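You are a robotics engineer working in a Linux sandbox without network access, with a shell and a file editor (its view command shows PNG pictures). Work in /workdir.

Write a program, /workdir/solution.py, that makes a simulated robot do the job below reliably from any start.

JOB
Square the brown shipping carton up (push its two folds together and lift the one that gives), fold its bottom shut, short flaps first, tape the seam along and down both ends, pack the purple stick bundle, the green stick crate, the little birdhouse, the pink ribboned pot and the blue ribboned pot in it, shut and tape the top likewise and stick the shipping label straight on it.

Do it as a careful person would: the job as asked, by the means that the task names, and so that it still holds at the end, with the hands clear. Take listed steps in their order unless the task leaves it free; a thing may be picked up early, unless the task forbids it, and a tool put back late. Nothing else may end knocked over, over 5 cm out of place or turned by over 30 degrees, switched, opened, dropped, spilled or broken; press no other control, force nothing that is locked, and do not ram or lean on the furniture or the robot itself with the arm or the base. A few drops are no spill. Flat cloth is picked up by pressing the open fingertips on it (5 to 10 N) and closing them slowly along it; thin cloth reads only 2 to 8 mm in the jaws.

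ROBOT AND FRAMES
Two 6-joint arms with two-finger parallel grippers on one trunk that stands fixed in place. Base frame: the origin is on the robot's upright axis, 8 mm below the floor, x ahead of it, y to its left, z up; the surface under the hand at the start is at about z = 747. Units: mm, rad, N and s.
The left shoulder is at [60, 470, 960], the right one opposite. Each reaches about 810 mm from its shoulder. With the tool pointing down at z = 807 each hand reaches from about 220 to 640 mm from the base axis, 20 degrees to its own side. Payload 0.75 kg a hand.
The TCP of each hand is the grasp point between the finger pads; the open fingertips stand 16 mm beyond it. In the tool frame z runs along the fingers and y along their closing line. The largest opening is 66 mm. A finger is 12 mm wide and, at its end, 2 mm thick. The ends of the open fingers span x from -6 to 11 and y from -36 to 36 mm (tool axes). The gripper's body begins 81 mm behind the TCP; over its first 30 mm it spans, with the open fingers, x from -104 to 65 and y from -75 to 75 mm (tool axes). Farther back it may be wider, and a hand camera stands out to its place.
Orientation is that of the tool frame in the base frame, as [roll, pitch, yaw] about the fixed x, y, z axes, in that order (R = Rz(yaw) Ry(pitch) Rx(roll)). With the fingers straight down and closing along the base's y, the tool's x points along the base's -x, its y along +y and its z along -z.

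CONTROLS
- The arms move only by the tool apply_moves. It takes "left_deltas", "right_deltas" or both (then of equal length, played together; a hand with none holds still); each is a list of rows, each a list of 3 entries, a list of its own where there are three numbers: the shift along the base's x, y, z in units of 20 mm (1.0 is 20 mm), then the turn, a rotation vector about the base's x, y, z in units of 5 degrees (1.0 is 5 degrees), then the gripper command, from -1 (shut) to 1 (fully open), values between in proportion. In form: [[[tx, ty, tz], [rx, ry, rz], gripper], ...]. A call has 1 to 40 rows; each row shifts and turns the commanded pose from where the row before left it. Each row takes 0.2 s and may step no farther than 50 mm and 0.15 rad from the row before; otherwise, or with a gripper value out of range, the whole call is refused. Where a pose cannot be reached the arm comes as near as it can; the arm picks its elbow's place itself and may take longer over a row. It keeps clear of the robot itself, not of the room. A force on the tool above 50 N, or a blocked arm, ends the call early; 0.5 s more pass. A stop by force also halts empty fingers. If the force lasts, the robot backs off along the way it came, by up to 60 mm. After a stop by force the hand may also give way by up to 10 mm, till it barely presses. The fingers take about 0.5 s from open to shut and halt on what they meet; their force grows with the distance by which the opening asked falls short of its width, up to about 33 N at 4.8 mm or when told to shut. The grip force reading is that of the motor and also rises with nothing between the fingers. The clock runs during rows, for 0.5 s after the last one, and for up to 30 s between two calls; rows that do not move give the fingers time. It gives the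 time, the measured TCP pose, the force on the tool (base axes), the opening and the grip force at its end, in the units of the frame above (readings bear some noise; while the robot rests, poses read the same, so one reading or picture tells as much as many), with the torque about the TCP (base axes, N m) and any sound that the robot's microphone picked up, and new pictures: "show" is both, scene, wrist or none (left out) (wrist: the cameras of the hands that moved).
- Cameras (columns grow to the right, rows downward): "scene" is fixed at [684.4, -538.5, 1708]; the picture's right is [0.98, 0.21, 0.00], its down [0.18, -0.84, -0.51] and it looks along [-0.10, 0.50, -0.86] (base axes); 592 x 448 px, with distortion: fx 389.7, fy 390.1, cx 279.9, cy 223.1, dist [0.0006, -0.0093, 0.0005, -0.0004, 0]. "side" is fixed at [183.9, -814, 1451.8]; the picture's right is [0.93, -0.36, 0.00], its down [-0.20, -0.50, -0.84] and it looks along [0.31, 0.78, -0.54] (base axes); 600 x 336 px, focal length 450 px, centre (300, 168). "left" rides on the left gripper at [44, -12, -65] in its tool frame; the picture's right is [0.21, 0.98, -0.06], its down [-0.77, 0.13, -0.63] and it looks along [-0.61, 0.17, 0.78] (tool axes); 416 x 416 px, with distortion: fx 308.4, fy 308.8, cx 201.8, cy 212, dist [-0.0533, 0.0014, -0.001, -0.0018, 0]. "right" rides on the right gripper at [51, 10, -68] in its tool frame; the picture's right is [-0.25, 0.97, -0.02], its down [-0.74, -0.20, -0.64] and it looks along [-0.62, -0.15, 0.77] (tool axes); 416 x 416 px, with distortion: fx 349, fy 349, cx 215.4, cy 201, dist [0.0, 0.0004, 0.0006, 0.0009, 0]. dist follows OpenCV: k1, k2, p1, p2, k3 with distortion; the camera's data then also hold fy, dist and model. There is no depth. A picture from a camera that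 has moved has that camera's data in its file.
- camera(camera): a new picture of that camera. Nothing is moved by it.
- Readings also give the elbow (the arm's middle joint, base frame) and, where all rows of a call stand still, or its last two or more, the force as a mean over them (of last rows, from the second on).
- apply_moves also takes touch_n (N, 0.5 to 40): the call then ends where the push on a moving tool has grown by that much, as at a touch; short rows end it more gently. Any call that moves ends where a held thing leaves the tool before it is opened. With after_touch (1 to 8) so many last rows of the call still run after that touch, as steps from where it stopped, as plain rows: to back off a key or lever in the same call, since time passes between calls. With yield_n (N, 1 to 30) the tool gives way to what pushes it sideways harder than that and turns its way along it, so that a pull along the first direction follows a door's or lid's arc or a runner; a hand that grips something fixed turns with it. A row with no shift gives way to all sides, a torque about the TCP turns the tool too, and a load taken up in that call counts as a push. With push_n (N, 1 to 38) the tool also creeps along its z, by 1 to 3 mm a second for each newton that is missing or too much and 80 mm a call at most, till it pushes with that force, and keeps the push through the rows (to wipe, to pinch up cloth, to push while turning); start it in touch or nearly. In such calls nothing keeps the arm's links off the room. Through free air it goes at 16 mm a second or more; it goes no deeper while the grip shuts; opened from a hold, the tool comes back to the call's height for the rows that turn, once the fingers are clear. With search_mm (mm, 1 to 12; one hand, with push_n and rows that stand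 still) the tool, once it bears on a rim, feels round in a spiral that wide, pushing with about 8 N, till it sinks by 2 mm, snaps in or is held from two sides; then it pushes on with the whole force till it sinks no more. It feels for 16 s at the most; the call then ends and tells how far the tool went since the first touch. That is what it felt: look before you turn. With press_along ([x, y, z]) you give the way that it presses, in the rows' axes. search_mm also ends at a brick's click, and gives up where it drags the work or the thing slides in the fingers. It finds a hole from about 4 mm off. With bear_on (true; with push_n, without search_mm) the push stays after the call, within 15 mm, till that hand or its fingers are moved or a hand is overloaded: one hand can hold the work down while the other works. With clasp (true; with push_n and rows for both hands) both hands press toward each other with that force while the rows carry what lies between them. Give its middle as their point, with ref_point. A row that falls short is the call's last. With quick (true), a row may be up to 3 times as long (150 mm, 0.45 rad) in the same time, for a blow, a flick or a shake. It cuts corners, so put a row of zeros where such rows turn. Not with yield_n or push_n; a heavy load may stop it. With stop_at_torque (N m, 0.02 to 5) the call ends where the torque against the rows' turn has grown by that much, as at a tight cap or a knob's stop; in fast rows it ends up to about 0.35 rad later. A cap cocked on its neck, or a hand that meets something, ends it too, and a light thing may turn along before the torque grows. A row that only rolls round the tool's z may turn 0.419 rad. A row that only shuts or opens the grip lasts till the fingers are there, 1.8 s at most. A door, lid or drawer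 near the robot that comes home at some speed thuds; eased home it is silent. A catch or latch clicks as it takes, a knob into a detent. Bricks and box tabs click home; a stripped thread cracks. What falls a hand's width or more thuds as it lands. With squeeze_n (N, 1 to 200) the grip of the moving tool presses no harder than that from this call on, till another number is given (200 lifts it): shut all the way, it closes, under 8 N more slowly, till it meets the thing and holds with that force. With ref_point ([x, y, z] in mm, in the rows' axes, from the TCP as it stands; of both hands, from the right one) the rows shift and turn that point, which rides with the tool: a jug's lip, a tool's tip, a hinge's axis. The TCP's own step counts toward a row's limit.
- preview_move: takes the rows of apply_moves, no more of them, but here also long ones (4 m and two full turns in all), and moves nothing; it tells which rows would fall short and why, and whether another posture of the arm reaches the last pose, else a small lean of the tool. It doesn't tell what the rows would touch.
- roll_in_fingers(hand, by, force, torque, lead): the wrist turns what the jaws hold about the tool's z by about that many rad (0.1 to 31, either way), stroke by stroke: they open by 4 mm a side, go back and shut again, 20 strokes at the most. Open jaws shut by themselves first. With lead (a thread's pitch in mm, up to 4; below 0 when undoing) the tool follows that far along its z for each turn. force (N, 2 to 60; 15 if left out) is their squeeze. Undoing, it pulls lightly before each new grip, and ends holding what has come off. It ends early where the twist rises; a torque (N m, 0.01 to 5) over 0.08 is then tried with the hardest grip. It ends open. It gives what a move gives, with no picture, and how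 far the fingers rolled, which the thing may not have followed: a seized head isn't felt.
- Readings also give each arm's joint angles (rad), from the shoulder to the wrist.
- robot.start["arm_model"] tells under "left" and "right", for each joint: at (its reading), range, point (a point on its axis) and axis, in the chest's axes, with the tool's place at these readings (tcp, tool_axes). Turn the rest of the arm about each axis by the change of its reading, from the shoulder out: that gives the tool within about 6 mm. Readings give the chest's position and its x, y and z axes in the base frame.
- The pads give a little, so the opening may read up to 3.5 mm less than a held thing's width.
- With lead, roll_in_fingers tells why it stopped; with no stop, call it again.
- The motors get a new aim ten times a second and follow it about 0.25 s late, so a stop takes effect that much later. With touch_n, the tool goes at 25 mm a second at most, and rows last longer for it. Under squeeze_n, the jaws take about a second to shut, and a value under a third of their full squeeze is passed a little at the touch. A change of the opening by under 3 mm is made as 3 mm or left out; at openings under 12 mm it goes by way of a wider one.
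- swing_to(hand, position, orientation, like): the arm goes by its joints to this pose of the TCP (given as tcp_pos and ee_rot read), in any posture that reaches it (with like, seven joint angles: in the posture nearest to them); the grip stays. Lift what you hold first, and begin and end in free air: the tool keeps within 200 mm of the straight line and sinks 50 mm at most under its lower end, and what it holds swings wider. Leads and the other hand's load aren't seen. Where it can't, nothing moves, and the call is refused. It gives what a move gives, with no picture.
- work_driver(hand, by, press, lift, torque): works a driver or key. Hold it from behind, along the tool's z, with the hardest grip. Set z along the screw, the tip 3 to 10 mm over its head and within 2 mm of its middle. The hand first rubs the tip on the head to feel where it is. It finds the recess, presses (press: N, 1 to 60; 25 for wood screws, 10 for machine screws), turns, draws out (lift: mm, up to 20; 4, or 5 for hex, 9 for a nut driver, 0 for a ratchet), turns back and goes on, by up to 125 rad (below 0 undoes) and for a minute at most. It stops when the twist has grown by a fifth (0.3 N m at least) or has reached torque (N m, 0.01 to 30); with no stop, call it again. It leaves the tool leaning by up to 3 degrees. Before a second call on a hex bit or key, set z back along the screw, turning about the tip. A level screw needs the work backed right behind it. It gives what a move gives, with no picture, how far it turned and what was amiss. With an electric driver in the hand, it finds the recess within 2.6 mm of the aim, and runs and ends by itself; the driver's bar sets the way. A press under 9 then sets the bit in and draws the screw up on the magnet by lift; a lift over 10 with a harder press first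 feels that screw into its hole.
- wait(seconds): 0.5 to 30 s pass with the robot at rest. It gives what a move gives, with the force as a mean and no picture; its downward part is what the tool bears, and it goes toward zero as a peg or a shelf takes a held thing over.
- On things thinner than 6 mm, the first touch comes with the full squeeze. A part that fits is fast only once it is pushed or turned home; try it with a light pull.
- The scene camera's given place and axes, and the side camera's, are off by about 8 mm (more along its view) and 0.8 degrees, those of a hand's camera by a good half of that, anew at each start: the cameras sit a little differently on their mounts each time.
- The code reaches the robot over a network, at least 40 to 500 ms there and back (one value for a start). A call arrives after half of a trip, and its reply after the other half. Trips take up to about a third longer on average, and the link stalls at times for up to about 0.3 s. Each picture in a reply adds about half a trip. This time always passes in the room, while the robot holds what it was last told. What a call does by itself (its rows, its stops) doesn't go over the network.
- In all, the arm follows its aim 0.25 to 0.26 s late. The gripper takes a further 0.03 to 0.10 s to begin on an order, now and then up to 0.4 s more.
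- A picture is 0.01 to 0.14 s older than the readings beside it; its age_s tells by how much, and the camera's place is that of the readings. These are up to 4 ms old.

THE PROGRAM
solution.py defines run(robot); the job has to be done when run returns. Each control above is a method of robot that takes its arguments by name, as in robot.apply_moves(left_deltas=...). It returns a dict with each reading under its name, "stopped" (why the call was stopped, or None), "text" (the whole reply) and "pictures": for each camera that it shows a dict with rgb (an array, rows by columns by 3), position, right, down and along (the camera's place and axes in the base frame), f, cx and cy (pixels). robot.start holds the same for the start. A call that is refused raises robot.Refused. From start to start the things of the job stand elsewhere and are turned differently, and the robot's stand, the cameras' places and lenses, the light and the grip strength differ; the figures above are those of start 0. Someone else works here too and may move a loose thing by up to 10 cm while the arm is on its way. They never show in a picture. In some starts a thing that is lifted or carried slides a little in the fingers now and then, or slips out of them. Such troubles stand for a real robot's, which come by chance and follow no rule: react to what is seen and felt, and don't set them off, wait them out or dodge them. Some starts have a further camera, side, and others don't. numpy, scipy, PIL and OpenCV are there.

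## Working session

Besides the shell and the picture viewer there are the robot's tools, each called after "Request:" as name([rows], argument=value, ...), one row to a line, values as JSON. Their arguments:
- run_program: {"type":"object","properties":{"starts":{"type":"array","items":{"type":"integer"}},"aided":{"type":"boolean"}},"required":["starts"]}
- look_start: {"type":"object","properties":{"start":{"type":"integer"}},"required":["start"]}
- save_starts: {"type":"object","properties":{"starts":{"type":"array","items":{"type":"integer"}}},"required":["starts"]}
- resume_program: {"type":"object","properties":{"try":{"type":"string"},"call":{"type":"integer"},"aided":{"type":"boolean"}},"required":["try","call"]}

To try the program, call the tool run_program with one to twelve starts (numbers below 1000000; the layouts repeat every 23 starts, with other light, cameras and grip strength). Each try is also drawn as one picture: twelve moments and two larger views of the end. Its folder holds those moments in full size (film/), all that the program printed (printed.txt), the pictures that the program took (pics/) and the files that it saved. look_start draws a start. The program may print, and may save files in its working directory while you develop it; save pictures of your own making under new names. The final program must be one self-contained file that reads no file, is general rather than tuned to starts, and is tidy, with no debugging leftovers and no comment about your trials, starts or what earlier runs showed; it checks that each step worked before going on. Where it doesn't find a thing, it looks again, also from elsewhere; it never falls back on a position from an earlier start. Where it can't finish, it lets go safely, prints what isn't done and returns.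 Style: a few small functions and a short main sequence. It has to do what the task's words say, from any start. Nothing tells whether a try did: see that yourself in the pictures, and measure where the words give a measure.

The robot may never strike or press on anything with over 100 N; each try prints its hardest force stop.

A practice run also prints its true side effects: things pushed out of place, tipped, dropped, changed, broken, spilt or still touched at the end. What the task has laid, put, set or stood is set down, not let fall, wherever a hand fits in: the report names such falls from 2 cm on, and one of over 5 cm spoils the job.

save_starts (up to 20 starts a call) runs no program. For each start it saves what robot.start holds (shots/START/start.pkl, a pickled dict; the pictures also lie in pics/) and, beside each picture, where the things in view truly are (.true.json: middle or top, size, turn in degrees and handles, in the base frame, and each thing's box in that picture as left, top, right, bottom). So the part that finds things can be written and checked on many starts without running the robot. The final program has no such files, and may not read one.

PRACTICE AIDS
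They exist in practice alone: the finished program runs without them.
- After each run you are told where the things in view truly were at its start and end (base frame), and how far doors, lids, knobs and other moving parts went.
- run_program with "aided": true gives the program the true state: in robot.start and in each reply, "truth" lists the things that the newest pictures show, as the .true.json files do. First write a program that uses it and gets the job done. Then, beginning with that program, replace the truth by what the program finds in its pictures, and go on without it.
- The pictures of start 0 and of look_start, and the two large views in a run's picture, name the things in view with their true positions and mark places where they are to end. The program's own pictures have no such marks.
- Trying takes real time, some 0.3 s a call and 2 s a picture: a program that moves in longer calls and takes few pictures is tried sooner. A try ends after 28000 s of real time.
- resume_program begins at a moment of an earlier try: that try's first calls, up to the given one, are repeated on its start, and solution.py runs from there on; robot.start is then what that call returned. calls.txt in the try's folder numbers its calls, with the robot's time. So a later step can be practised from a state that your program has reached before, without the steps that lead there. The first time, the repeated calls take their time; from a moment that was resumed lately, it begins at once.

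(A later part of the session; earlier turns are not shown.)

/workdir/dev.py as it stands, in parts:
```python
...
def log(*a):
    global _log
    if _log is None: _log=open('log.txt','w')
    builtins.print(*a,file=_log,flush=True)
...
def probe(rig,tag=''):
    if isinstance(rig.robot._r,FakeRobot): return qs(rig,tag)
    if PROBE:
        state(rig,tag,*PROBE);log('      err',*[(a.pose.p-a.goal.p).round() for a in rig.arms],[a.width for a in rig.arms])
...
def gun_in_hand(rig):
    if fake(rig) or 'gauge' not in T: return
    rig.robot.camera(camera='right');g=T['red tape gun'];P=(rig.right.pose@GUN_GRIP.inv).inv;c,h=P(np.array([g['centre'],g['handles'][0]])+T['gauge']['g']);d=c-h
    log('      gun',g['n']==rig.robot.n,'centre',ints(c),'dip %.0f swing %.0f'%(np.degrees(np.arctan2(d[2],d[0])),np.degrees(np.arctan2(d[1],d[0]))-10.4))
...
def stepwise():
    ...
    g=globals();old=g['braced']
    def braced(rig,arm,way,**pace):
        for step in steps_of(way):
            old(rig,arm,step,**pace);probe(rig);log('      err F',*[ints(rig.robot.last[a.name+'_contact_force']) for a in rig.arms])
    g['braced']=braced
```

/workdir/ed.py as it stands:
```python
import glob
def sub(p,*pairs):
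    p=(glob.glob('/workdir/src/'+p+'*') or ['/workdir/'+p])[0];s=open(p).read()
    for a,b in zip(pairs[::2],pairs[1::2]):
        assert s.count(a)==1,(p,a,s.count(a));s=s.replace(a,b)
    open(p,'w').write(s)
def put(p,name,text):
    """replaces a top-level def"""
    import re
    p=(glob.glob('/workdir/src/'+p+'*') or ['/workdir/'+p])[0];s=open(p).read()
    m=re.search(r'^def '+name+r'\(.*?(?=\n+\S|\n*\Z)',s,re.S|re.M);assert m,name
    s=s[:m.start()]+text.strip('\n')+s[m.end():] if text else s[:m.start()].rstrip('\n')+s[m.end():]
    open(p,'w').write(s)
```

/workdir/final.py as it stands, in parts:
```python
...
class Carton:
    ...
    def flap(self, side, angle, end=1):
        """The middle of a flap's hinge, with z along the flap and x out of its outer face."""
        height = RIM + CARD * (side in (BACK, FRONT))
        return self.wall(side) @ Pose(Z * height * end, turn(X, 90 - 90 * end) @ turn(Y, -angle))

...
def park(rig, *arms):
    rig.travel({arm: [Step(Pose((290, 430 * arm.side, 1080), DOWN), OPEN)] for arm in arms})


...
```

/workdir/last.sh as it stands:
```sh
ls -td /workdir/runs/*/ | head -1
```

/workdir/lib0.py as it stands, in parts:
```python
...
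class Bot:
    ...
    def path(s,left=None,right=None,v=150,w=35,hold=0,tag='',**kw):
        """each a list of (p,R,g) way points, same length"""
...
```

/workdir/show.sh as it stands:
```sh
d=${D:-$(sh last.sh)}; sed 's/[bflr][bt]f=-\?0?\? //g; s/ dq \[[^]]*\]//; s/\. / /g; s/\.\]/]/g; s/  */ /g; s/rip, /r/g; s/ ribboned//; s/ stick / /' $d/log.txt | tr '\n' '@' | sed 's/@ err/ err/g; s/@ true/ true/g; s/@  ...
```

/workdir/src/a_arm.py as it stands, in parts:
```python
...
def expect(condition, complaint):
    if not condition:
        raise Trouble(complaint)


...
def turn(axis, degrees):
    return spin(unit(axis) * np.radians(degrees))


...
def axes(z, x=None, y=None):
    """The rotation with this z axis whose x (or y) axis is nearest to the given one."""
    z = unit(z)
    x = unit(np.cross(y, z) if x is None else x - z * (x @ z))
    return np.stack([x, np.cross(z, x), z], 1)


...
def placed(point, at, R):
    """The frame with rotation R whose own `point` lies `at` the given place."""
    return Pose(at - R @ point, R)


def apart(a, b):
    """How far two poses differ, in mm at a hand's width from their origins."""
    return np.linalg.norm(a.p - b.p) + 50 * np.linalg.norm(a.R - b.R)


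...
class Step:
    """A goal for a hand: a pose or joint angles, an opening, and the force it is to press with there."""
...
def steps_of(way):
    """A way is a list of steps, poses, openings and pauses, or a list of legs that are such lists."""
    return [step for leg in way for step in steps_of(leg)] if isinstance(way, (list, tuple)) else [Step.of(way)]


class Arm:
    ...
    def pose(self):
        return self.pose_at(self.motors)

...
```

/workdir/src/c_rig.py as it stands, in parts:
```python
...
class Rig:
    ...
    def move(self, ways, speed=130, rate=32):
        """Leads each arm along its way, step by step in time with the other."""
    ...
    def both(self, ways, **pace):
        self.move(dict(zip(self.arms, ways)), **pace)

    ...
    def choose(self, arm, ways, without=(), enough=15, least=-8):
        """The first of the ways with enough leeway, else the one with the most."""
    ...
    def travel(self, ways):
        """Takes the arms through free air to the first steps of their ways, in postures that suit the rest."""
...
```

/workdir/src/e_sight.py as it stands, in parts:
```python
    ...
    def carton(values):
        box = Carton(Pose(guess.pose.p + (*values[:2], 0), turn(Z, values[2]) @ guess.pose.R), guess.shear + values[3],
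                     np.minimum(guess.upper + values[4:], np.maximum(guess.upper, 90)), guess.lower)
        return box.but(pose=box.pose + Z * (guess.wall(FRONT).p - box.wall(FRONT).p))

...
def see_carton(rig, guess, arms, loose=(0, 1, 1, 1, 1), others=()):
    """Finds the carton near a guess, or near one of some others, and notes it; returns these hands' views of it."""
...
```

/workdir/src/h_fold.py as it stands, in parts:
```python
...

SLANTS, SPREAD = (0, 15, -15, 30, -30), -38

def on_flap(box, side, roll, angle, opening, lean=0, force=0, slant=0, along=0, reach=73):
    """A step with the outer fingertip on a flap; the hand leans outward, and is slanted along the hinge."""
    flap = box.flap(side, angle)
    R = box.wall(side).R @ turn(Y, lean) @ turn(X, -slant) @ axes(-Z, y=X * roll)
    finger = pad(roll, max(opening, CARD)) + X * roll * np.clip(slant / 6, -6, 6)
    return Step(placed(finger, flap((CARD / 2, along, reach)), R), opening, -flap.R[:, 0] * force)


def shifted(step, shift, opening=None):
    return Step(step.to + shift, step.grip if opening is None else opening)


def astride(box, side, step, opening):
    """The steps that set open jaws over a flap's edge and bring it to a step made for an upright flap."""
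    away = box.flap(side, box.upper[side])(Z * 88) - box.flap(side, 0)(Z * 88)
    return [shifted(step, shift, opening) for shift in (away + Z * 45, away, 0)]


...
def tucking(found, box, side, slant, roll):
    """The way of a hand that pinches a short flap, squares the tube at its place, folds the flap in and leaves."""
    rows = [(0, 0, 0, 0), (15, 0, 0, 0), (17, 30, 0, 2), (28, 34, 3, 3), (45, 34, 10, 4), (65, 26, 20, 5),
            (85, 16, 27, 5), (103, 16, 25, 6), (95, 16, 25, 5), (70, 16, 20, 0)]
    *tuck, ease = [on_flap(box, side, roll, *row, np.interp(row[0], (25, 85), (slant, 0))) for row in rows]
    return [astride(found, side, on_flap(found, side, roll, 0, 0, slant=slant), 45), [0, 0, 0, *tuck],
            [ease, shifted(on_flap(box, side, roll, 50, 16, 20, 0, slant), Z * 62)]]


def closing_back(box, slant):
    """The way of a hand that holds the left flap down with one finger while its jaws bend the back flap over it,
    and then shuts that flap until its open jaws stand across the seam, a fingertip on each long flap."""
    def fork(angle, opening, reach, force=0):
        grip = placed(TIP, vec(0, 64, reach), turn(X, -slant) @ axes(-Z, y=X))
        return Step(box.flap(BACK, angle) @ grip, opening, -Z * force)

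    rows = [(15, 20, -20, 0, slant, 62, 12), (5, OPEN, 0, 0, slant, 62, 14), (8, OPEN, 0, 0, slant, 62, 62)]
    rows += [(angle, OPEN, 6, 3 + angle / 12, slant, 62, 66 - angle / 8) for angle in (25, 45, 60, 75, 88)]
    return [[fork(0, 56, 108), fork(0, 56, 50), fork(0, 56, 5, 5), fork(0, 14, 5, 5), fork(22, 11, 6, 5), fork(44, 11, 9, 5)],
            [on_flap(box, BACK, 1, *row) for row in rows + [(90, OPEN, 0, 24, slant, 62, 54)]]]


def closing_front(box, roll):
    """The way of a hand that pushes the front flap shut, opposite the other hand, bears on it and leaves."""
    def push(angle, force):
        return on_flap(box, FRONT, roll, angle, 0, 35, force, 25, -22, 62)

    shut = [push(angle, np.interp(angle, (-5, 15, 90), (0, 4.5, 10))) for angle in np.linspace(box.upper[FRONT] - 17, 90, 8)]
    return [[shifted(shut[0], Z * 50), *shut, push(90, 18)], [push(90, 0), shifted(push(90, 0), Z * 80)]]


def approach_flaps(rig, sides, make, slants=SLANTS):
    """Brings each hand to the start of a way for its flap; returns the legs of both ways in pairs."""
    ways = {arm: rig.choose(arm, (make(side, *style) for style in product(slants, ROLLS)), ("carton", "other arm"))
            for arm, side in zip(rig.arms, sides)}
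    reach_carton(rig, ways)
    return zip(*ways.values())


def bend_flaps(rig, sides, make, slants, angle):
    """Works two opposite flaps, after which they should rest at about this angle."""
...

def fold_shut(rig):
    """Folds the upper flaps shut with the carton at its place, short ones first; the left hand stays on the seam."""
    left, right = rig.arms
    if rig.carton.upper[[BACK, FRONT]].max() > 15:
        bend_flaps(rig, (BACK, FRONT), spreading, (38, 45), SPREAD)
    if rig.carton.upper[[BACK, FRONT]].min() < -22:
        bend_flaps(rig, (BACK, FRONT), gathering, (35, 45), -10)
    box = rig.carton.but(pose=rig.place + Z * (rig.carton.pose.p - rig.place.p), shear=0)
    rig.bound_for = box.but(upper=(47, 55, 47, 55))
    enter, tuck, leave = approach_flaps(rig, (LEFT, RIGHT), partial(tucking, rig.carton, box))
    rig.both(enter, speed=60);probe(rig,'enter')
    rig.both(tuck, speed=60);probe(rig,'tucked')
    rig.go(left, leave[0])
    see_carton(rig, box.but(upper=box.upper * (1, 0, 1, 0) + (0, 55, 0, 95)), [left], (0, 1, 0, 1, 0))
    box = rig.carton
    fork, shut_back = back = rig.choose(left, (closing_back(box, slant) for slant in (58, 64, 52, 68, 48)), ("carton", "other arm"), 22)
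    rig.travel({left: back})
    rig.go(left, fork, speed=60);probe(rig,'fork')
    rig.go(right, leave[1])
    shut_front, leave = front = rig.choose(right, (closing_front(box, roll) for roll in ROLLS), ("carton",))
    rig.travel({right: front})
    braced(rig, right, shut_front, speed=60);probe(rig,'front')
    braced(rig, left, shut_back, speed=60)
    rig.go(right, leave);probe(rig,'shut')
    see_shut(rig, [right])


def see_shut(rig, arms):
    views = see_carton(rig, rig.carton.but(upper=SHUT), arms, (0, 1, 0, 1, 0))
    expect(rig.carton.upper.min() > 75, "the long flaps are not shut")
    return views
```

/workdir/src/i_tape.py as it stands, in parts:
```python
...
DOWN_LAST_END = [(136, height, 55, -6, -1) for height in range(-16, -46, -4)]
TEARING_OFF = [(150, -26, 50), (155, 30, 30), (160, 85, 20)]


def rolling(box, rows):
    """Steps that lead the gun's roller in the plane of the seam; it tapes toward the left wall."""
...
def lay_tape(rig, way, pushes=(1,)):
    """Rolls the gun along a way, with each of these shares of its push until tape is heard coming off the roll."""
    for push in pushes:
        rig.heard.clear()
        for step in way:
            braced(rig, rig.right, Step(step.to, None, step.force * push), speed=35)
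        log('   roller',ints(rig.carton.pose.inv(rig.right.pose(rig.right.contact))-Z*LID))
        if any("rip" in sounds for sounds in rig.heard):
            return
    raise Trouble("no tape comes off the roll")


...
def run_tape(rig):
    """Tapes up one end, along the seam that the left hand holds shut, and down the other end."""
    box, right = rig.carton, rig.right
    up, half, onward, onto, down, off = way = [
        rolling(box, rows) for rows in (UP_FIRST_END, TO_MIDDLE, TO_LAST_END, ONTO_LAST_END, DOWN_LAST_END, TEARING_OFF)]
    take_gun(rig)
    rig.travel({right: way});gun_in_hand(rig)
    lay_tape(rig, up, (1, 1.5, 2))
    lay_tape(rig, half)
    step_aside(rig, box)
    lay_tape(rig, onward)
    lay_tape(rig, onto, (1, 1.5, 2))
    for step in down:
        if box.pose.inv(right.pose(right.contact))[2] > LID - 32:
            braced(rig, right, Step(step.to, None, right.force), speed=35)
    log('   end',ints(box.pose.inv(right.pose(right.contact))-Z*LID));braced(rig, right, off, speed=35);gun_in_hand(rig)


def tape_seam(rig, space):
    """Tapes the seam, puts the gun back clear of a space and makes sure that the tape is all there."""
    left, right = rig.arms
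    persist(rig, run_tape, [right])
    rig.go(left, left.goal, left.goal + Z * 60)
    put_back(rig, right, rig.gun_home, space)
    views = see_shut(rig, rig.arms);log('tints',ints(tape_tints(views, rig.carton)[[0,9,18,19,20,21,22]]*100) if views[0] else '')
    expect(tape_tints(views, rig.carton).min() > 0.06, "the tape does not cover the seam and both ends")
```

```bash
cd /workdir && sh show.sh; cat tmp/stock.txt
```

```text
818 near 0.94
846 box [369 -16 791] moved [1 0] -0 shear 0 [-6 -40 -10 -37] 0.95 4 true lsr=7 btf=-10 ltf=-39 ftf=-6 rtf=-37 bw=92 walls off [2 -3 0] [0 1 0] [0 -2 0] [2 -1 0]
854 near 0.95
## 856 enter [446, 28, 787] -62.0 90 lsr=7? btf=-10 ftf=-6 ltf=-16 rtf=-16 bw=92? err [-1 3 0] [ 2 -2 2] [45.4, 44.9]
## 858 tucked [454, 21, 787] -58.0 90 lsr=7? btf=-10 ftf=-6 ltf=96 rtf=97 bw=92? err [-2 4 -3] [-2 1 -4] [16.0, 16.1]
869 box [380 -27 791] moved [0 1] -1 shear 0 [-5 55 -11 95] 0.97 2 true lsr=7 btf=-10 ltf=50 ftf=-6 rtf=97 bw=92 walls off [2 -2 0] [0 2 -1] [1 -1 0] [3 1 -1]
## 878 fork [454, 20, 788] -58.0 90 lsr=7? btf=-10 ftf=33 ltf=91 rtf=96 bw=92 err [0 4 0] [-1 -0 -3] [9.8, 16.2]
## 884 [454, 20, 787] -58.0 90 lsr=7? btf=-10 ftf=32 ltf=90 rtf=82 bw=92 err [0 4 1] [-0 0 -1] [10.1, 0.0] err F [-3 9 17] [0 -1 -8]
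## 886 [454, 20, 787] -58.0 90 lsr=7? btf=-10 ftf=32 ltf=90 rtf=82 bw=92 err [0 4 1] [-2 1 0] [10.1, 0.0] err F [-1 8 17] [3 1 5]
## 888 [454, 20, 787] -58.0 90 lsr=7? btf=-7 ftf=32 ltf=90 rtf=82 bw=92 err [0 4 1] [-0 0 -2] [10.1, 0.0] err F [-2 8 16] [-9 -11 1]
## 890 [458, 23, 788] -57.0 90 lsr=7? btf=6 ftf=31 ltf=90 rtf=82 bw=92 err [2 5 1] [ 1 -3 -3] [11.1, 0.0] err F [0 9 16] [-15 -21 4]
## 892 [465, 31, 787] -53.0 90 lsr=7? btf=15 ftf=29 ltf=88 rtf=83 bw=91 err [6 8 2] [ 5 -5 0] [12.7, 0.0] err F [3 14 19] [-18 -30 7]
## 894 [468, 35, 787] -51.0 90 lsr=7? btf=31 ftf=31 ltf=88 rtf=85 bw=90 err [ 7 10 2] [ 7 -2 3] [11.2, 0.0] err F [3 14 14] [-11 -18 11]
!! STOP call 895 stopped in row 1 (left hand): the held thing left the tool; the commanded pose is now the measured one
## 897 [463, 28, 787] -52.0 90 lsr=7? btf=54 ftf=33 ltf=88 rtf=88 bw=90 err [1 1 1] [ 5 -3 -1] [9.5, 0.0] err F [-1 17 13] [-8 -10 7]
## 899 [463, 27, 787] -52.0 90 lsr=7? btf=73 ftf=33 ltf=89 rtf=89 bw=90 err [1 1 1] [ 6 -2 -1] [9.7, 0.0] err F [0 10 11] [-6 -8 7]
## 901 [462, 27, 787] -52.0 90 lsr=7? btf=90 ftf=32 ltf=90 rtf=90 bw=90 err [0 0 1] [ 5 -2 -1] [9.8, 0.0] err F [-2 8 9] [-4 -9 15]
## 903 [462, 27, 787] -52.0 90 lsr=7? btf=90 ftf=32 ltf=90 rtf=90 bw=90 err [0 0 1] [ 4 -2 -2] [9.9, 0.0] err F [-2 7 10] [-3 -5 17]
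## 904 front [462, 27, 787] -52.0 90 lsr=7? btf=90 ftf=32 ltf=90 rtf=90 bw=90 err [0 0 1] [ 4 -2 -2] [9.9, 0.0]
## 906 [462, 27, 787] -52.0 90 lsr=7? btf=90 ftf=15 ltf=90 rtf=90 bw=90 err [ 2 6 -3] [ 5 -2 -1] [18.3, 0.0] err F [-2 3 -11] [-3 -5 18]
## 908 [462, 27, 787] -52.0 90 lsr=7? btf=90 ftf=5 ltf=90 rtf=90 bw=90 err [3 1 1] [ 5 -2 -1] [65.9, 0.0] err F [2 -1 -8] [-2 -5 19]
## 910 [462, 27, 787] -52.0 90 lsr=7? btf=90 ftf=10 ltf=90 rtf=90 bw=90 err [ 2 0 -1] [ 5 -2 -2] [65.9, 0.0] err F [1 2 -10] [-3 -4 17]
## 912 [462, 28, 787] -52.0 90 lsr=7? btf=90 ftf=29 ltf=90 rtf=90 bw=90 err [ 1 -2 0] [ 4 -1 -1] [65.9, 0.0] err F [7 -3 -2] [-6 -8 19]
## 914 [462, 28, 787] -52.0 90 lsr=7? btf=90 ftf=56 ltf=90 rtf=90 bw=90 err [-6 -6 -6] [ 4 -1 -1] [65.9, 0.0] err F [7 -4 8] [-7 -5 18]
## 916 [462, 28, 787] -52.0 90 lsr=7? btf=90 ftf=72 ltf=90 rtf=90 bw=90 err [-6 -2 -9] [ 4 -1 -1] [65.9, 0.0] err F [4 -3 9] [-1 -4 17]
## 918 [462, 28, 787] -52.0 90 lsr=7? btf=90 ftf=90 ltf=90 rtf=90 bw=90 err [ -8 1 -15] [ 4 -1 -1] [65.9, 0.0] err F [3 -3 10] [1 -4 16]
## 920 [462, 28, 787] -52.0 90 lsr=7? btf=90 ftf=90 ltf=90 rtf=90 bw=90 err [-6 -1 -4] [ 5 -2 -2] [65.7, 0.0] err F [-3 3 20] [-1 -2 14]
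## 922 [462, 28, 787] -52.0 90 lsr=7? btf=90 ftf=90 ltf=90 rtf=90 bw=90 err [-3 1 -0] [ 5 -2 -2] [65.9, 0.0] err F [3 -3 32] [-3 -4 14]
## 924 shut [462, 28, 787] -52.0 90 lsr=7? btf=90 ftf=90 ltf=90 rtf=90? bw=90 err [-3 2 -0] [ 2 -3 1] [65.9, 0.0]
932 box [392 -27 791] moved [12 -1] 6 shear 0 [90 90 90 90] 0.98 2 true lsr=7 btf=90 ltf=90 ftf=90 rtf=90 bw=90 walls off [1 -2 0] [2 -3 0] [0 -3 0]
12 [ 4.6 -0.   2.5] fl 1.00 [0 0] ta 0.96 [0 2] la 0.93 [-1 3] pu 0.92 [3 -1] gr 0.94 [1 1] li 0.91 [-2 -1] pi 0.95 [1 1] bl 0.94 [1 0]
13 [ 1.7  7.4 -1.8] fl 0.99 [0 0] ta 0.96 [7 1] la 0.95 [5 3] pu 0.86 [-3 0] gr 0.89 [0 -1] li 0.92 [-1 -2] pi 0.92 [0 0] bl 0.87 [1 0]
14 [-4.4  1.6  3.4] fl 0.99 [0 0] ta 0.97 [2 1] la 0.92 [1 1] pu 0.88 [-1 -1] gr 0.90 [0 -1] li 0.92 [-3 -1] pi 0.95 [-1 -1] bl 0.91 [-1 1]
15 [3.8 1.5 8.5] fl 0.99 [0 0] ta 0.96 [1 0] la 0.96 [-1 0] pu 0.90 [0 -3] gr 0.95 [0 0] li 0.93 [1 -2] pi 0.84 [0 0] bl 0.93 [0 0]
16 [ 0.6 -1.5  5.8] fl 0.99 [0 0] ta 0.97 [-1 3] la 0.83 [-4 2] pu 0.91 [-2 -1] gr 0.90 [-1 -1] li 0.87 [-3 -1] pi 0.93 [-1 0] bl 0.95 [-1 0]
17 [-0.2  1.7  1.4] fl 0.99 [0 0] ta 0.98 [3 0] la 0.91 [2 0] pu 0.87 [0 2] gr 0.95 [-1 1] li 0.92 [-1 2] pi 0.88 [1 3] bl 0.94 [0 1]
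18 [-2.8  0.5  3.5] fl 0.99 [0 0] ta 0.98 [3 0] la 0.97 [0 0] pu 0.88 [-1 0] gr 0.93 [0 0] li 0.92 [-2 1] pi 0.90 [-1 0] bl 0.95 [0 1]
19 [ 1.6 -3.6  5. ] fl 1.00 [0 0] ta 0.97 [-2 1] la 0.91 [-3 -2] pu 0.89 [1 0] gr 0.91 [2 0] li 0.92 [-3 -1] pi 0.93 [1 -1] bl 0.92 [1 -2]
20 [ 1.5 -2.6  3. ] fl 0.99 [0 0] ta 0.97 [-2 3] la 0.93 [-3 -1] pu 0.89 [3 1] gr 0.91 [4 0] li 0.90 [0 -2] pi 0.90 [3 0] bl 0.86 [2 0]
21 [-2.8 -4.8  3.5] fl 0.99 [0 0] ta 0.96 [-2 1] la 0.88 [-2 0] pu 0.88 [3 2] gr 0.92 [2 0] li 0.92 [1 0] pi 0.89 [2 -1] bl 0.90 [1 -2]
22 [0.2 1.2 4.3] fl 0.99 [0 0] ta 0.97 [1 1] la 0.97 [0 2] pu 0.91 [0 1] gr 0.90 [-1 -1] li 0.92 [-2 -1] pi 0.94 [1 0] bl 0.84 [0 1]
```

```bash
cd /workdir && cat > /tmp/p4.py <<'E'
import sys; sys.path.insert(0,'/workdir')
from ed import *
put('f_','braced','''
def braced(rig, arm, way, speed, push=1):
    """Leads one arm along a way, pausing at each step, while the other stays and takes up the sideways push."""
    other = rig.other(arm)
    for step in steps_of(way):
        force = step.force * push
        rig.move({arm: Step(step.to, step.grip, force), other: Step(other.aim, None, other.force * Z - force * (X + Y))}, speed)
''')
sub('i_','''        for step in way:
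            braced(rig, rig.right, Step(step.to, None, step.force * push), speed=35)
''','''        braced(rig, rig.right, way, 35, push)
''','(160, 85, 20)]','(160, 85, 20)]\nRETURNING = [(60, 90, 10), (-100, 90, -15)]',
'''braced(rig, right, off, speed=35);gun_in_hand(rig)
''','''braced(rig, right, off, speed=35);gun_in_hand(rig)
    rig.go(right, rolling(box, RETURNING))
''','''    rig.go(left, left.goal, left.goal + Z * 60)
''','''    rig.go(left, left.goal, left.goal + Z * 60)
    park(rig, left)
''')
sub('h_','''    return [astride(found, side, on_flap(found, side, roll, 0, 0, slant=slant), 45), [0, 0, 0, *tuck],''',
'''    return [[astride(found, side, on_flap(found, side, roll, 0, 0, slant=slant), 45), SHUTTING], tuck,''')
put('h_','closing_back','''
def closing_back(box, slant):
    """The way of a hand that holds the left flap down with one finger while its jaws bend the back flap over it,
    and then shuts that flap until its open jaws stand across the seam, a fingertip on each long flap."""
    def fork(angle, opening, reach, force=0):
        grip = placed(TIP, vec(0, 64, reach), turn(X, -slant) @ axes(-Z, y=X))
        return Step(box.flap(BACK, angle) @ grip, opening, -Z * force)

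    def push(angle, reach, lean=0, force=0, opening=OPEN):
        return on_flap(box, BACK, 1, angle, opening, lean, force, slant, 62, reach)

    shut = [push(8, 62), [push(angle, 66 - angle / 8, 6, 3 + angle / 12) for angle in (25, 45, 60, 75, 88)], push(90, 54, 0, 24)]
    if is_tucked(box):
        return [shifted(shut[0], Z * 50), shut]
    return [[fork(0, 56, 108), fork(0, 56, 50), fork(0, 56, 5, 5), fork(0, 14, 5, 5), fork(22, 11, 6, 5), fork(*FORK)],
            [push(15, 12, -20, 0, 20), push(5, 14), shut]]


def is_tucked(box):
    """Tells whether the short flaps lie under a long one that has been shut and has sprung back."""
    return min(*box.upper[[LEFT, RIGHT]], box.upper[[BACK, FRONT]].max()) > 35
''')
put('h_','fold_shut','''
def tuck_in(rig):
    """Folds the short flaps in with the carton at its place; returns the way by which the right hand can leave its flap."""
    if rig.carton.upper[[BACK, FRONT]].max() > 8:
        bend_flaps(rig, (BACK, FRONT), spreading, (38, 45), SPREAD)
    if rig.carton.upper[[BACK, FRONT]].min() < -22:
        bend_flaps(rig, (BACK, FRONT), gathering, (35, 45), -10)
    box = rig.carton.but(pose=rig.place + Z * (rig.carton.pose.p - rig.place.p), shear=0)
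    rig.bound_for = box.but(upper=(47, 55, 47, 55))
    pinch, tuck, (leave_left, leave_right) = approach_flaps(rig, (LEFT, RIGHT), partial(tucking, rig.carton, box))
    rig.both(pinch, speed=60);log('   pinch',rig.left.width,rig.right.width)
    expect(min(arm.width for arm in rig.arms) > 1, "the fingers missed a short flap")
    rig.both(tuck, speed=60);probe(rig,'tucked')
    rig.go(rig.left, leave_left)
    see_carton(rig, box.but(upper=box.upper * (1, 0, 1, 0) + (0, 55, 0, 95)), [rig.left], (0, 1, 1, 1, 0))
    expect(rig.carton.upper[LEFT] > 25, "the short flaps are not folded in")
    return leave_right


def fold_shut(rig):
    """Folds the upper flaps shut, the short ones first; the left hand stays on the seam."""
    left, right = rig.arms
    leave_flap = () if is_tucked(rig.carton) else tuck_in(rig)
    box = rig.carton
    fork, shut_back = back = rig.choose(left, (closing_back(box, slant) for slant in (58, 64, 52, 68, 48)), ("carton", "other arm"), 22)
    rig.travel({left: back})
    rig.go(left, fork, speed=60);probe(rig,'fork')
    rig.go(right, leave_flap)
    shut_front, leave = front = rig.choose(right, (closing_front(box, roll) for roll in ROLLS), ("carton",))
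    rig.travel({right: front})
    braced(rig, right, shut_front, speed=60);probe(rig,'front')
    braced(rig, left, shut_back, speed=60)
    rig.go(right, leave);probe(rig,'shut')
    see_shut(rig, [right])
''')
sub('h_','SLANTS, SPREAD =','FORK=[50,6,10,5]\nSLANTS, SPREAD =')
E
python3 /tmp/p4.py; sed -i "s/def braced(rig,arm,way,\*\*pace):/def braced(rig,arm,way,*a,**pace):/; s/old(rig,arm,step,\*\*pace)/old(rig,arm,step,*a,**pace)/" dev.py
```

```text
(no output)
```

Request:
resume_program(try="086_start18", call=809, aided=true)

```text
start 18: the program ran to its end; ended at 1780 s after 116 calls; force stops 0; side effects: pc carton back top is still touched; pc carton front top is still touched; picture: runs/090_start18/film.png
truly, at the start (base frame, mm): brown shipping carton middle [452.0, 81.0, 737.0], turned -116.0 degrees; purple stick bundle middle [492.0, 294.0, 747.0], turned 3.0 degrees; brown shipping carton inside top [412.0, 100.0, 824.0], turned -116.0 degrees; green stick crate middle [344.0, 274.0, 751.0], turned 174.0 degrees; little birdhouse middle [615.0, 180.0, 766.0], turned -106.0 degrees; pink ribboned pot middle [515.0, 364.0, 766.0], turned 72.0 degrees; blue ribboned pot middle [405.0, 358.0, 766.0], turned 121.0 degrees; shipping label middle [586.0, -337.0, 810.0], turned -110.0 degrees; brown shipping carton back wall middle [379.0, -72.0, 747.0], turned to 178.0 degrees (shut 90.0, open 0.0); brown shipping carton back bottom flap middle [294.0, -32.0, 747.0], turned to 0.0 degrees (shut 90.0, open 0.0); brown shipping carton back top flap middle [463.0, -113.0, 747.0], turned to 0.0 degrees (shut 90.0, open 0.0); brown shipping carton front bottom flap middle [368.0, 121.0, 737.0], turned to 0.0 degrees (shut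 90.0, open 0.0); brown shipping carton left wall middle [468.0, 112.0, 744.0], turned to 2.0 degrees (shut 90.0, open 0.0); brown shipping carton left bottom flap middle [386.0, 151.0, 744.0], turned to 0.0 degrees (shut 90.0, open 0.0); brown shipping carton front top flap middle [537.0, 40.0, 737.0], turned to 0.0 degrees (shut 90.0, open 0.0); brown shipping carton left top flap middle [549.0, 73.0, 744.0], turned to 0.0 degrees (shut 90.0, open 0.0)
truly, at the end (base frame, mm): brown shipping carton middle [462.0, 25.0, 787.0], turned -53.0 degrees; purple stick bundle middle [366.0, 2.0, 754.0], turned 171.0 degrees; brown shipping carton inside top [393.0, -28.0, 743.0], turned -53.0 degrees; green stick crate middle [411.0, -91.0, 758.0], turned 96.0 degrees; little birdhouse middle [377.0, 59.0, 773.0], turned -9.0 degrees; pink ribboned pot middle [342.0, -49.0, 771.0], turned -67.0 degrees; blue ribboned pot middle [472.0, -63.0, 773.0], turned 115.0 degrees; shipping label middle [586.0, -337.0, 810.0], turned -110.0 degrees; brown shipping carton left top flap middle [346.0, 35.0, 834.0], turned to 90.0 degrees (shut 90.0, open 0.0); brown shipping carton left wall middle [320.0, 69.0, 787.0], turned to 89.6 degrees (shut 90.0, open 0.0); brown shipping carton back top flap middle [359.0, -55.0, 838.0], turned to 90.3 degrees (shut 90.0, open 0.0); brown shipping carton front top flap middle [428.0, -2.0, 838.0], turned to 90.3 degrees (shut 90.0, open 0.0); brown shipping carton left bottom flap middle [346.0, 35.0, 741.0], turned to 89.7 degrees (shut 90.0, open 0.0); brown shipping carton back wall middle [325.0, -81.0, 787.0], turned to 90.4 degrees (shut 90.0, open 0.0); brown shipping carton back bottom flap middle [359.0, -55.0, 737.0], turned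 to 90.0 degrees (shut 90.0, open 0.0); brown shipping carton front bottom flap middle [428.0, -2.0, 737.0], turned to 90.0 degrees (shut 90.0, open 0.0)
truly, parts that move: brown shipping carton back wall turns from 90 (shut) to 0 (open) degrees: 178 at the start, 90.4 to 178 on the way, 90.4 at the end; brown shipping carton back bottom flap turns from 90 (shut) to 0 (open) degrees: 0 at the start, 0 to 90 on the way, 90 at the end; brown shipping carton back top flap turns from 90 (shut) to 0 (open) degrees: 0 at the start, -39.5 to 90.3 on the way, 90.3 at the end; brown shipping carton front bottom flap turns from 90 (shut) to 0 (open) degrees: 0 at the start, 0 to 90.1 on the way, 90 at the end; brown shipping carton left wall turns from 90 (shut) to 0 (open) degrees: 2 at the start, 2 to 89.6 on the way, 89.6 at the end; brown shipping carton left bottom flap turns from 90 (shut) to 0 (open) degrees: 0 at the start, 0 to 89.8 on the way, 89.7 at the end; brown shipping carton front top flap turns from 90 (shut) to 0 (open) degrees: 0 at the start, -39.9 to 90.3 on the way, 90.3 at the end; brown shipping carton left top flap turns from 90 (shut) to 0 (open) degrees: 0 at the start, -39 to 97.6 on the way, 90 at the end
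```

```bash
cd /workdir && sh show.sh | sed 's/lsr=7? //' | cut -c1-150
```

```text
819 near 0.94
842 box [370 -14 791] moved [2 2] -1 shear 0 [-7 -39 -11 -37] 0.95 4 true lsr=7 btf=-10 ltf=-39 ftf=-7 rtf=-37 bw=92 walls off [2 -3 0] [0 2 0] [0 -1 
850 near 0.95
 pinch 2.4 2.7
## 853 tucked [452, 21, 787] -58.0 90 btf=-10 ftf=-8 ltf=94 rtf=97 bw=92? err [-1 3 -0] [-2 -0 -4] [15.7, 15.5]
864 box [379 -26 791] moved [-1 2] -1 shear 0 [-7 55 -11 95] 0.97 2 true lsr=7 btf=-10 ltf=49 ftf=-8 rtf=97 bw=92 walls off [3 -2 -1] [0 3 -1] [1 0 0]
## 873 fork [458, 18, 806] -56.0 91 btf=-10? ftf=36 ltf=98 rtf=110 bw=92 err [-0 6 -0] [-1 1 2] [8.1, 15.5]
## 877 [459, 15, 808] -57.0 91 btf=-10 ftf=39 ltf=97 rtf=84 bw=92 err [1 3 1] [-0 1 -2] [7.8, 0.0] err F [-2 7 15] [2 2 7]
## 879 [459, 15, 808] -57.0 91 btf=-10 ftf=39 ltf=97 rtf=84 bw=92 err [1 3 1] [-1 0 0] [7.8, 0.0] err F [-2 8 15] [3 0 3]
## 881 [459, 15, 808] -57.0 91 btf=-9 ftf=39 ltf=97 rtf=84 bw=92 err [1 3 1] [-1 -0 -2] [7.8, 0.0] err F [-2 8 15] [-7 -11 1]
## 883 [460, 16, 808] -57.0 90 btf=6 ftf=39 ltf=98 rtf=84 bw=92 err [2 4 1] [-3 -1 -2] [8.1, 0.0] err F [0 8 18] [-14 -16 7]
## 885 [464, 19, 808] -56.0 90 btf=25 ftf=38 ltf=97 rtf=85 bw=91 err [4 6 1] [-3 1 -1] [8.5, 0.0] err F [-1 13 17] [-18 -19 5]
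## 887 [464, 19, 808] -56.0 90 btf=49 ftf=40 ltf=97 rtf=88 bw=90 err [5 6 1] [-2 0 -3] [8.0, 0.0] err F [2 11 13] [-11 -12 7]
## 889 [464, 19, 808] -56.0 90 btf=75 ftf=40 ltf=97 rtf=89 bw=90 err [5 6 0] [-2 -3 -8] [7.8, 0.0] err F [2 9 16] [-14 -16 8]
## 891 [464, 18, 808] -56.0 90 btf=90 ftf=40 ltf=97 rtf=90 bw=90 err [4 5 0] [-0 -0 -4] [7.8, 0.0] err F [1 6 12] [-9 -9 10]
## 893 [464, 18, 806] -56.0 90 btf=90 ftf=40 ltf=97 rtf=90 bw=90 err [5 6 0] [ 1 3 13] [7.6, 0.0] err F [2 2 11] [-12 -17 23]
## 895 [465, 20, 800] -54.0 90 btf=90 ftf=40 ltf=94 rtf=90 bw=90 err [5 4 1] [ 4 1 10] [7.0, 0.0] err F [4 -1 12] [-5 -10 25]
## 896 front [464, 21, 795] -54.0 90 btf=90 ftf=42 ltf=91 rtf=90 bw=90 err [5 4 1] [ 4 1 10] [7.0, 0.0]
## 898 [462, 24, 788] -53.0 90 btf=90 ftf=12 ltf=90 rtf=90 bw=90 err [ 2 5 -1] [ 7 -3 -1] [20.9, 0.0] err F [0 1 -9] [-2 -8 17]
## 900 [462, 24, 787] -53.0 90 btf=90 ftf=6 ltf=90 rtf=90 bw=90 err [4 1 3] [ 7 -3 -1] [65.8, 0.0] err F [-1 3 -7] [-1 -8 18]
## 902 [462, 24, 787] -53.0 90 btf=90 ftf=9 ltf=90 rtf=90 bw=90 err [3 0 1] [ 7 -3 -1] [65.9, 0.0] err F [2 2 -10] [-2 -7 17]
## 904 [462, 24, 787] -53.0 90 btf=90 ftf=28 ltf=90 rtf=90 bw=90 err [ 1 -2 4] [ 7 -3 -1] [65.9, 0.0] err F [7 -3 -2] [-8 -11 18]
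## 906 [462, 24, 787] -53.0 90 btf=90 ftf=54 ltf=90 rtf=90 bw=90 err [-6 -6 -2] [ 7 -3 -1] [65.9, 0.0] err F [5 -5 9] [-6 -7 16]
## 908 [462, 24, 787] -53.0 90 btf=90 ftf=71 ltf=90 rtf=90 bw=90 err [-7 -2 -8] [ 7 -3 -2] [65.9, 0.0] err F [4 -2 7] [-4 -9 17]
## 910 [462, 24, 787] -53.0 90 btf=90 ftf=87 ltf=90 rtf=90 bw=90 err [ -6 1 -12] [ 7 -3 -2] [65.7, 0.0] err F [3 -2 10] [0 -7 16]
## 912 [463, 24, 787] -53.0 90 btf=90 ftf=90 ltf=90 rtf=90 bw=90 err [-5 -0 -2] [ 7 -3 -2] [65.2, 0.0] err F [2 -1 16] [1 -4 18]
## 914 [462, 24, 787] -53.0 90 btf=90 ftf=90 ltf=90 rtf=90 bw=90 err [-2 3 -0] [ 7 -3 -2] [65.7, 0.0] err F [3 -2 30] [-2 -8 17]
## 916 shut [463, 25, 787] -53.0 90 btf=90 ftf=90 ltf=90 rtf=90? bw=90 err [-1 3 -0] [ 4 -2 2] [65.7, 0.0]
925 box [392 -30 791] moved [14 -4] 6 shear 0 [90 90 90 90] 0.98 2 true lsr=7 btf=90 ltf=90 ftf=90 rtf=90 bw=90 walls off [2 -2 0] [2 -3 0] [0 -4 0]
```

```bash
cd /workdir && python3 - <<'E'
import sys; sys.path.insert(0,'/workdir')
from ed import *
sub('h_','FORK=[50,6,10,5]\n','','fork(22, 11, 6, 5), fork(*FORK)],','\n             fork(22, 11, 6, 5), fork(40, 11, 10, 3), fork(48, 11, 26)],','fork(0, 14, 5, 5), \n','fork(0, 14, 5, 5),\n')
E
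```

```text
(no output)
```

Request:
resume_program(try="086_start18", call=809, aided=true)

```text
start 18: the program ran to its end; ended at 1762 s after 106 calls; force stops 1, the hardest at 50 N; side effects: pc carton left top is still touched; pc carton back top is still touched; picture: runs/091_start18/film.png
truly, at the start (base frame, mm): brown shipping carton middle [452.0, 81.0, 737.0], turned -116.0 degrees; purple stick bundle middle [492.0, 294.0, 747.0], turned 3.0 degrees; brown shipping carton inside top [412.0, 100.0, 824.0], turned -116.0 degrees; green stick crate middle [344.0, 274.0, 751.0], turned 174.0 degrees; little birdhouse middle [615.0, 180.0, 766.0], turned -106.0 degrees; pink ribboned pot middle [515.0, 364.0, 766.0], turned 72.0 degrees; blue ribboned pot middle [405.0, 358.0, 766.0], turned 121.0 degrees; shipping label middle [586.0, -337.0, 810.0], turned -110.0 degrees; brown shipping carton back wall middle [379.0, -72.0, 747.0], turned to 178.0 degrees (shut 90.0, open 0.0); brown shipping carton back bottom flap middle [294.0, -32.0, 747.0], turned to 0.0 degrees (shut 90.0, open 0.0); brown shipping carton back top flap middle [463.0, -113.0, 747.0], turned to 0.0 degrees (shut 90.0, open 0.0); brown shipping carton front bottom flap middle [368.0, 121.0, 737.0], turned to 0.0 degrees (shut 90.0, open 0.0); brown shipping carton left wall middle [468.0, 112.0, 744.0], turned to 2.0 degrees (shut 90.0, open 0.0); brown shipping carton left bottom flap middle [386.0, 151.0, 744.0], turned to 0.0 degrees (shut 90.0, open 0.0); brown shipping carton front top flap middle [537.0, 40.0, 737.0], turned to 0.0 degrees (shut 90.0, open 0.0); brown shipping carton left top flap middle [549.0, 73.0, 744.0], turned to 0.0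 degrees (shut 90.0, open 0.0)
truly, at the end (base frame, mm): brown shipping carton middle [417.0, 13.0, 787.0], turned -48.0 degrees; purple stick bundle middle [326.0, -16.0, 754.0], turned 174.0 degrees; brown shipping carton inside top [352.0, -44.0, 743.0], turned -48.0 degrees; green stick crate middle [375.0, -107.0, 758.0], turned 100.0 degrees; little birdhouse middle [332.0, 41.0, 773.0], turned -3.0 degrees; pink ribboned pot middle [305.0, -73.0, 771.0], turned -62.0 degrees; blue ribboned pot middle [435.0, -74.0, 773.0], turned 119.0 degrees; shipping label middle [586.0, -337.0, 810.0], turned -110.0 degrees; brown shipping carton left top flap middle [301.0, 14.0, 827.0], turned to 99.3 degrees (shut 90.0, open 0.0); brown shipping carton front top flap middle [415.0, 11.0, 881.0], turned to 5.0 degrees (shut 90.0, open 0.0); brown shipping carton back top flap middle [293.0, -100.0, 881.0], turned to 7.2 degrees (shut 90.0, open 0.0); brown shipping carton left wall middle [272.0, 46.0, 787.0], turned to 89.2 degrees (shut 90.0, open 0.0); brown shipping carton right top flap middle [406.0, -105.0, 844.0], turned to 76.5 degrees (shut 90.0, open 0.0); brown shipping carton left bottom flap middle [301.0, 14.0, 741.0], turned to 89.7 degrees (shut 90.0, open 0.0); brown shipping carton front bottom flap middle [385.0, -15.0, 737.0], turned to 90.0 degrees (shut 90.0, open 0.0); brown shipping carton back wall middle [289.0, -104.0, 788.0], turned to 90.8 degrees (shut 90.0, open 0.0)
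truly, parts that move: brown shipping carton back wall turns from 90 (shut) to 0 (open) degrees: 178 at the start, 90.8 to 178 on the way, 90.8 at the end; brown shipping carton back bottom flap turns from 90 (shut) to 0 (open) degrees: 0 at the start, 0 to 90 on the way, 90 at the end; brown shipping carton back top flap turns from 90 (shut) to 0 (open) degrees: 0 at the start, -39.5 to 14.9 on the way, 7.2 at the end; brown shipping carton front bottom flap turns from 90 (shut) to 0 (open) degrees: 0 at the start, 0 to 90 on the way, 90 at the end; brown shipping carton left wall turns from 90 (shut) to 0 (open) degrees: 2 at the start, 2 to 89.2 on the way, 89.2 at the end; brown shipping carton left bottom flap turns from 90 (shut) to 0 (open) degrees: 0 at the start, 0 to 89.8 on the way, 89.7 at the end; brown shipping carton front top flap turns from 90 (shut) to 0 (open) degrees: 0 at the start, -39.9 to 33.3 on the way, 5 at the end; brown shipping carton left top flap turns from 90 (shut) to 0 (open) degrees: 0 at the start, -39 to 99.4 on the way, 99.3 at the end
```

```bash
cd /workdir && sh show.sh | sed 's/lsr=7? //' | cut -c1-150 | tail -n +5
```

```text
## 850 tucked [451, 20, 787] -58.0 90 btf=-10 ftf=-5 ltf=97 rtf=96 bw=92? err [-3 1 -3] [-3 -1 -3] [15.7, 16.1]
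860 box [378 -28 791] moved [-2 0] -1 shear 0 [-4 55 -11 95] 0.97 2 true lsr=7 btf=-10 ltf=51 ftf=-5 rtf=96 bw=92 walls off [3 -1 -1] [0 2 -1] [0 0 0]
## 868 fork [446, 20, 793] -55.0 92 btf=-10 ftf=32 ltf=90 rtf=99 bw=92 err [ 3 6 -4] [-3 -2 -3] [11.1, 16.4]
## 876 [444, 17, 795] -56.0 92 btf=-10 ftf=32 ltf=89 rtf=82 bw=92 err [-0 3 -3] [ 1 0 -1] [11.3, 0.0] err F [-1 6 5] [-1 0 -6]
## 878 [444, 19, 793] -55.0 92 ftf=32 ltf=89 rtf=82 bw=92 err [-0 4 -3] [13 5 30] [11.3, 0.0] err F [0 6 6] [6 -10 24]
## 880 [445, 21, 790] -54.0 91 btf=4 ftf=32 ltf=88 rtf=82 bw=92 err [ 1 6 -5] [ 8 3 23] [12.5, 0.0] err F [0 7 3] [-9 -20 18]
## 882 [445, 21, 789] -54.0 90 btf=5 ftf=33 ltf=88 rtf=83 bw=92 err [ 1 6 -7] [ 7 3 16] [11.8, 0.0] err F [0 8 5] [-8 -12 13]
!! STOP call 883 stopped in row 2 (left hand): the held thing left the tool; the commanded pose is now the measured one
## 885 [442, 18, 791] -54.0 91 btf=6 ftf=33 ltf=88 rtf=83 bw=92 err [-3 -1 -2] [ 6 3 10] [10.6, 0.0] err F [0 5 -10] [7 3 14]
## 887 [442, 18, 789] -54.0 91 btf=4 ftf=33 ltf=88 rtf=83 bw=92 err [-5 -4 0] [ 5 3 11] [10.8, 0.0] err F [2 2 -7] [-8 -8 13]
## 889 [442, 17, 789] -54.0 91 btf=-4 ftf=33 ltf=88 rtf=83 bw=92 err [-5 -4 1] [ 3 -2 3] [10.8, 0.0] err F [0 1 -7] [-8 -9 13]
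## 891 [442, 17, 789] -54.0 90 btf=6 ftf=33 ltf=88 rtf=83 bw=92 err [-4 -3 1] [ 7 2 20] [11.2, 0.0] err F [-2 4 -7] [-9 -13 24]
## 893 [443, 17, 789] -54.0 90 btf=11 ftf=32 ltf=87 rtf=83 bw=91 err [-4 -4 1] [11 5 39] [11.9, 0.0] err F [0 -2 1] [-12 -17 36]
## 895 [443, 17, 789] -54.0 91 btf=12 ftf=32 ltf=87 rtf=84 bw=91 err [-3 -5 2] [12 6 38] [11.8, 0.0] err F [-2 -2 1] [-7 -14 40]
## 896 front [443, 17, 789] -54.0 91 btf=12 ftf=32 ltf=87 rtf=84 bw=91 err [-3 -5 2] [12 6 38] [11.8, 0.0]
## 898 [443, 17, 790] -54.0 91 btf=13 ftf=5 ltf=82 rtf=84 bw=91 err [ 1 -1 5] [12 6 38] [19.5, 0.0] err F [-2 2 -6] [-8 -16 41]
## 900 [442, 16, 791] -54.0 91 btf=14 ftf=5 ltf=76 rtf=84 bw=91 err [1 1 3] [12 6 38] [65.9, 0.0] err F [-1 0 -8] [-7 -16 40]
## 902 [442, 16, 792] -54.0 91 btf=14 ftf=5 ltf=76 rtf=84 bw=91 err [-0 -1 2] [12 6 38] [65.9, 0.0] err F [0 2 -9] [-7 -16 41]
## 904 [442, 16, 791] -54.0 91 btf=15 ftf=6 ltf=76 rtf=84 bw=91 err [4 0 5] [13 7 38] [65.9, 0.0] err F [11 -3 -1] [-10 -16 40]
## 906 [441, 16, 788] -53.0 90 btf=14 ftf=7 ltf=76 rtf=83 bw=91 err [17 8 16] [14 7 38] [65.9, 0.0] err F [10 12 22] [-8 -10 38]
## 908 [441, 16, 788] -53.0 90 btf=14 ftf=7 ltf=76 rtf=83 bw=91 err [25 11 25] [14 7 38] [66.1, 0.0] err F [9 19 32] [-5 -12 38]
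## 910 [441, 16, 788] -53.0 90 btf=14 ftf=8 ltf=77 rtf=83 bw=91 err [30 12 32] [14 7 38] [66.1, 0.0] err F [13 16 36] [-3 -9 39]
## 912 [441, 16, 788] -53.0 90 btf=14 ftf=8 ltf=77 rtf=83 bw=91 err [32 12 37] [14 7 38] [66.1, 0.0] err F [13 14 38] [-4 -8 41]
## 914 [439, 16, 788] -53.0 90 btf=15 ftf=8 ltf=77 rtf=83 bw=91 err [29 15 17] [13 7 38] [66.1, 0.0] err F [23 3 35] [-3 -9 41]
!! STOP call 915 stopped in row 9 (left hand): the force on the tool passed its limit at 50 N (the readings are from after the 
HALT Halt() [16, 9, 135, 68, 55, 27, 31]
```

```bash
cd /workdir && python3 - <<'E'
import sys; sys.path.insert(0,'/workdir')
from ed import *
sub('h_','fork(40, 11, 10, 3), fork(48, 11, 26)],','fork(36, 11, 14, 4), fork(43, 5, 14, 4)],',
'[[shifted(shut[0], Z * 50), *shut, push(90, 18)]','[[shifted(shut[0], box.pose.R @ (-25, 0, 50)), *shut, push(90, 18)]',
'''    braced(rig, left, shut_back, speed=60)
''','''    expect(apart(right.pose, right.goal) < 25, "the front flap jams")
    braced(rig, left, shut_back, speed=60)
''')
E
```

```text
(no output)
```

Request:
resume_program(try="086_start18", call=809, aided=true)

```text
start 18: the program ran to its end; ended at 1780 s after 114 calls; force stops 0; side effects: pc carton back top is still touched; pc carton front top is still touched; picture: runs/092_start18/film.png
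truly, at the start (base frame, mm): brown shipping carton middle [452.0, 81.0, 737.0], turned -116.0 degrees; purple stick bundle middle [492.0, 294.0, 747.0], turned 3.0 degrees; brown shipping carton inside top [412.0, 100.0, 824.0], turned -116.0 degrees; green stick crate middle [344.0, 274.0, 751.0], turned 174.0 degrees; little birdhouse middle [615.0, 180.0, 766.0], turned -106.0 degrees; pink ribboned pot middle [515.0, 364.0, 766.0], turned 72.0 degrees; blue ribboned pot middle [405.0, 358.0, 766.0], turned 121.0 degrees; shipping label middle [586.0, -337.0, 810.0], turned -110.0 degrees; brown shipping carton back wall middle [379.0, -72.0, 747.0], turned to 178.0 degrees (shut 90.0, open 0.0); brown shipping carton back bottom flap middle [294.0, -32.0, 747.0], turned to 0.0 degrees (shut 90.0, open 0.0); brown shipping carton back top flap middle [463.0, -113.0, 747.0], turned to 0.0 degrees (shut 90.0, open 0.0); brown shipping carton front bottom flap middle [368.0, 121.0, 737.0], turned to 0.0 degrees (shut 90.0, open 0.0); brown shipping carton left wall middle [468.0, 112.0, 744.0], turned to 2.0 degrees (shut 90.0, open 0.0); brown shipping carton left bottom flap middle [386.0, 151.0, 744.0], turned to 0.0 degrees (shut 90.0, open 0.0); brown shipping carton front top flap middle [537.0, 40.0, 737.0], turned to 0.0 degrees (shut 90.0, open 0.0); brown shipping carton left top flap middle [549.0, 73.0, 744.0], turned to 0.0 degrees (shut 90.0, open 0.0)
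truly, at the end (base frame, mm): brown shipping carton middle [457.0, 28.0, 787.0], turned -48.0 degrees; purple stick bundle middle [361.0, -3.0, 754.0], turned 175.0 degrees; brown shipping carton inside top [392.0, -30.0, 743.0], turned -48.0 degrees; green stick crate middle [415.0, -91.0, 758.0], turned 100.0 degrees; little birdhouse middle [369.0, 56.0, 773.0], turned -5.0 degrees; pink ribboned pot middle [343.0, -56.0, 771.0], turned -60.0 degrees; blue ribboned pot middle [472.0, -59.0, 773.0], turned 120.0 degrees; shipping label middle [586.0, -337.0, 810.0], turned -110.0 degrees; brown shipping carton left top flap middle [340.0, 29.0, 834.0], turned to 90.0 degrees (shut 90.0, open 0.0); brown shipping carton left wall middle [311.0, 61.0, 787.0], turned to 90.0 degrees (shut 90.0, open 0.0); brown shipping carton front top flap middle [425.0, -1.0, 838.0], turned to 90.3 degrees (shut 90.0, open 0.0); brown shipping carton back top flap middle [360.0, -59.0, 838.0], turned to 90.3 degrees (shut 90.0, open 0.0); brown shipping carton left bottom flap middle [340.0, 29.0, 741.0], turned to 89.7 degrees (shut 90.0, open 0.0); brown shipping carton back wall middle [328.0, -88.0, 787.0], turned to 90.0 degrees (shut 90.0, open 0.0); brown shipping carton front bottom flap middle [425.0, -1.0, 737.0], turned to 90.0 degrees (shut 90.0, open 0.0); brown shipping carton back bottom flap middle [360.0, -59.0, 737.0], turned to 90.0 degrees (shut 90.0, open 0.0)
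truly, parts that move: brown shipping carton back wall turns from 90 (shut) to 0 (open) degrees: 178 at the start, 90 to 178 on the way, 90 at the end; brown shipping carton back bottom flap turns from 90 (shut) to 0 (open) degrees: 0 at the start, 0 to 90 on the way, 90 at the end; brown shipping carton back top flap turns from 90 (shut) to 0 (open) degrees: 0 at the start, -39.5 to 90.3 on the way, 90.3 at the end; brown shipping carton front bottom flap turns from 90 (shut) to 0 (open) degrees: 0 at the start, 0 to 90 on the way, 90 at the end; brown shipping carton left wall turns from 90 (shut) to 0 (open) degrees: 2 at the start, 2 to 90 on the way, 90 at the end; brown shipping carton left bottom flap turns from 90 (shut) to 0 (open) degrees: 0 at the start, 0 to 89.8 on the way, 89.7 at the end; brown shipping carton front top flap turns from 90 (shut) to 0 (open) degrees: 0 at the start, -39.9 to 90.3 on the way, 90.3 at the end; brown shipping carton left top flap turns from 90 (shut) to 0 (open) degrees: 0 at the start, -39 to 97 on the way, 90 at the end
```

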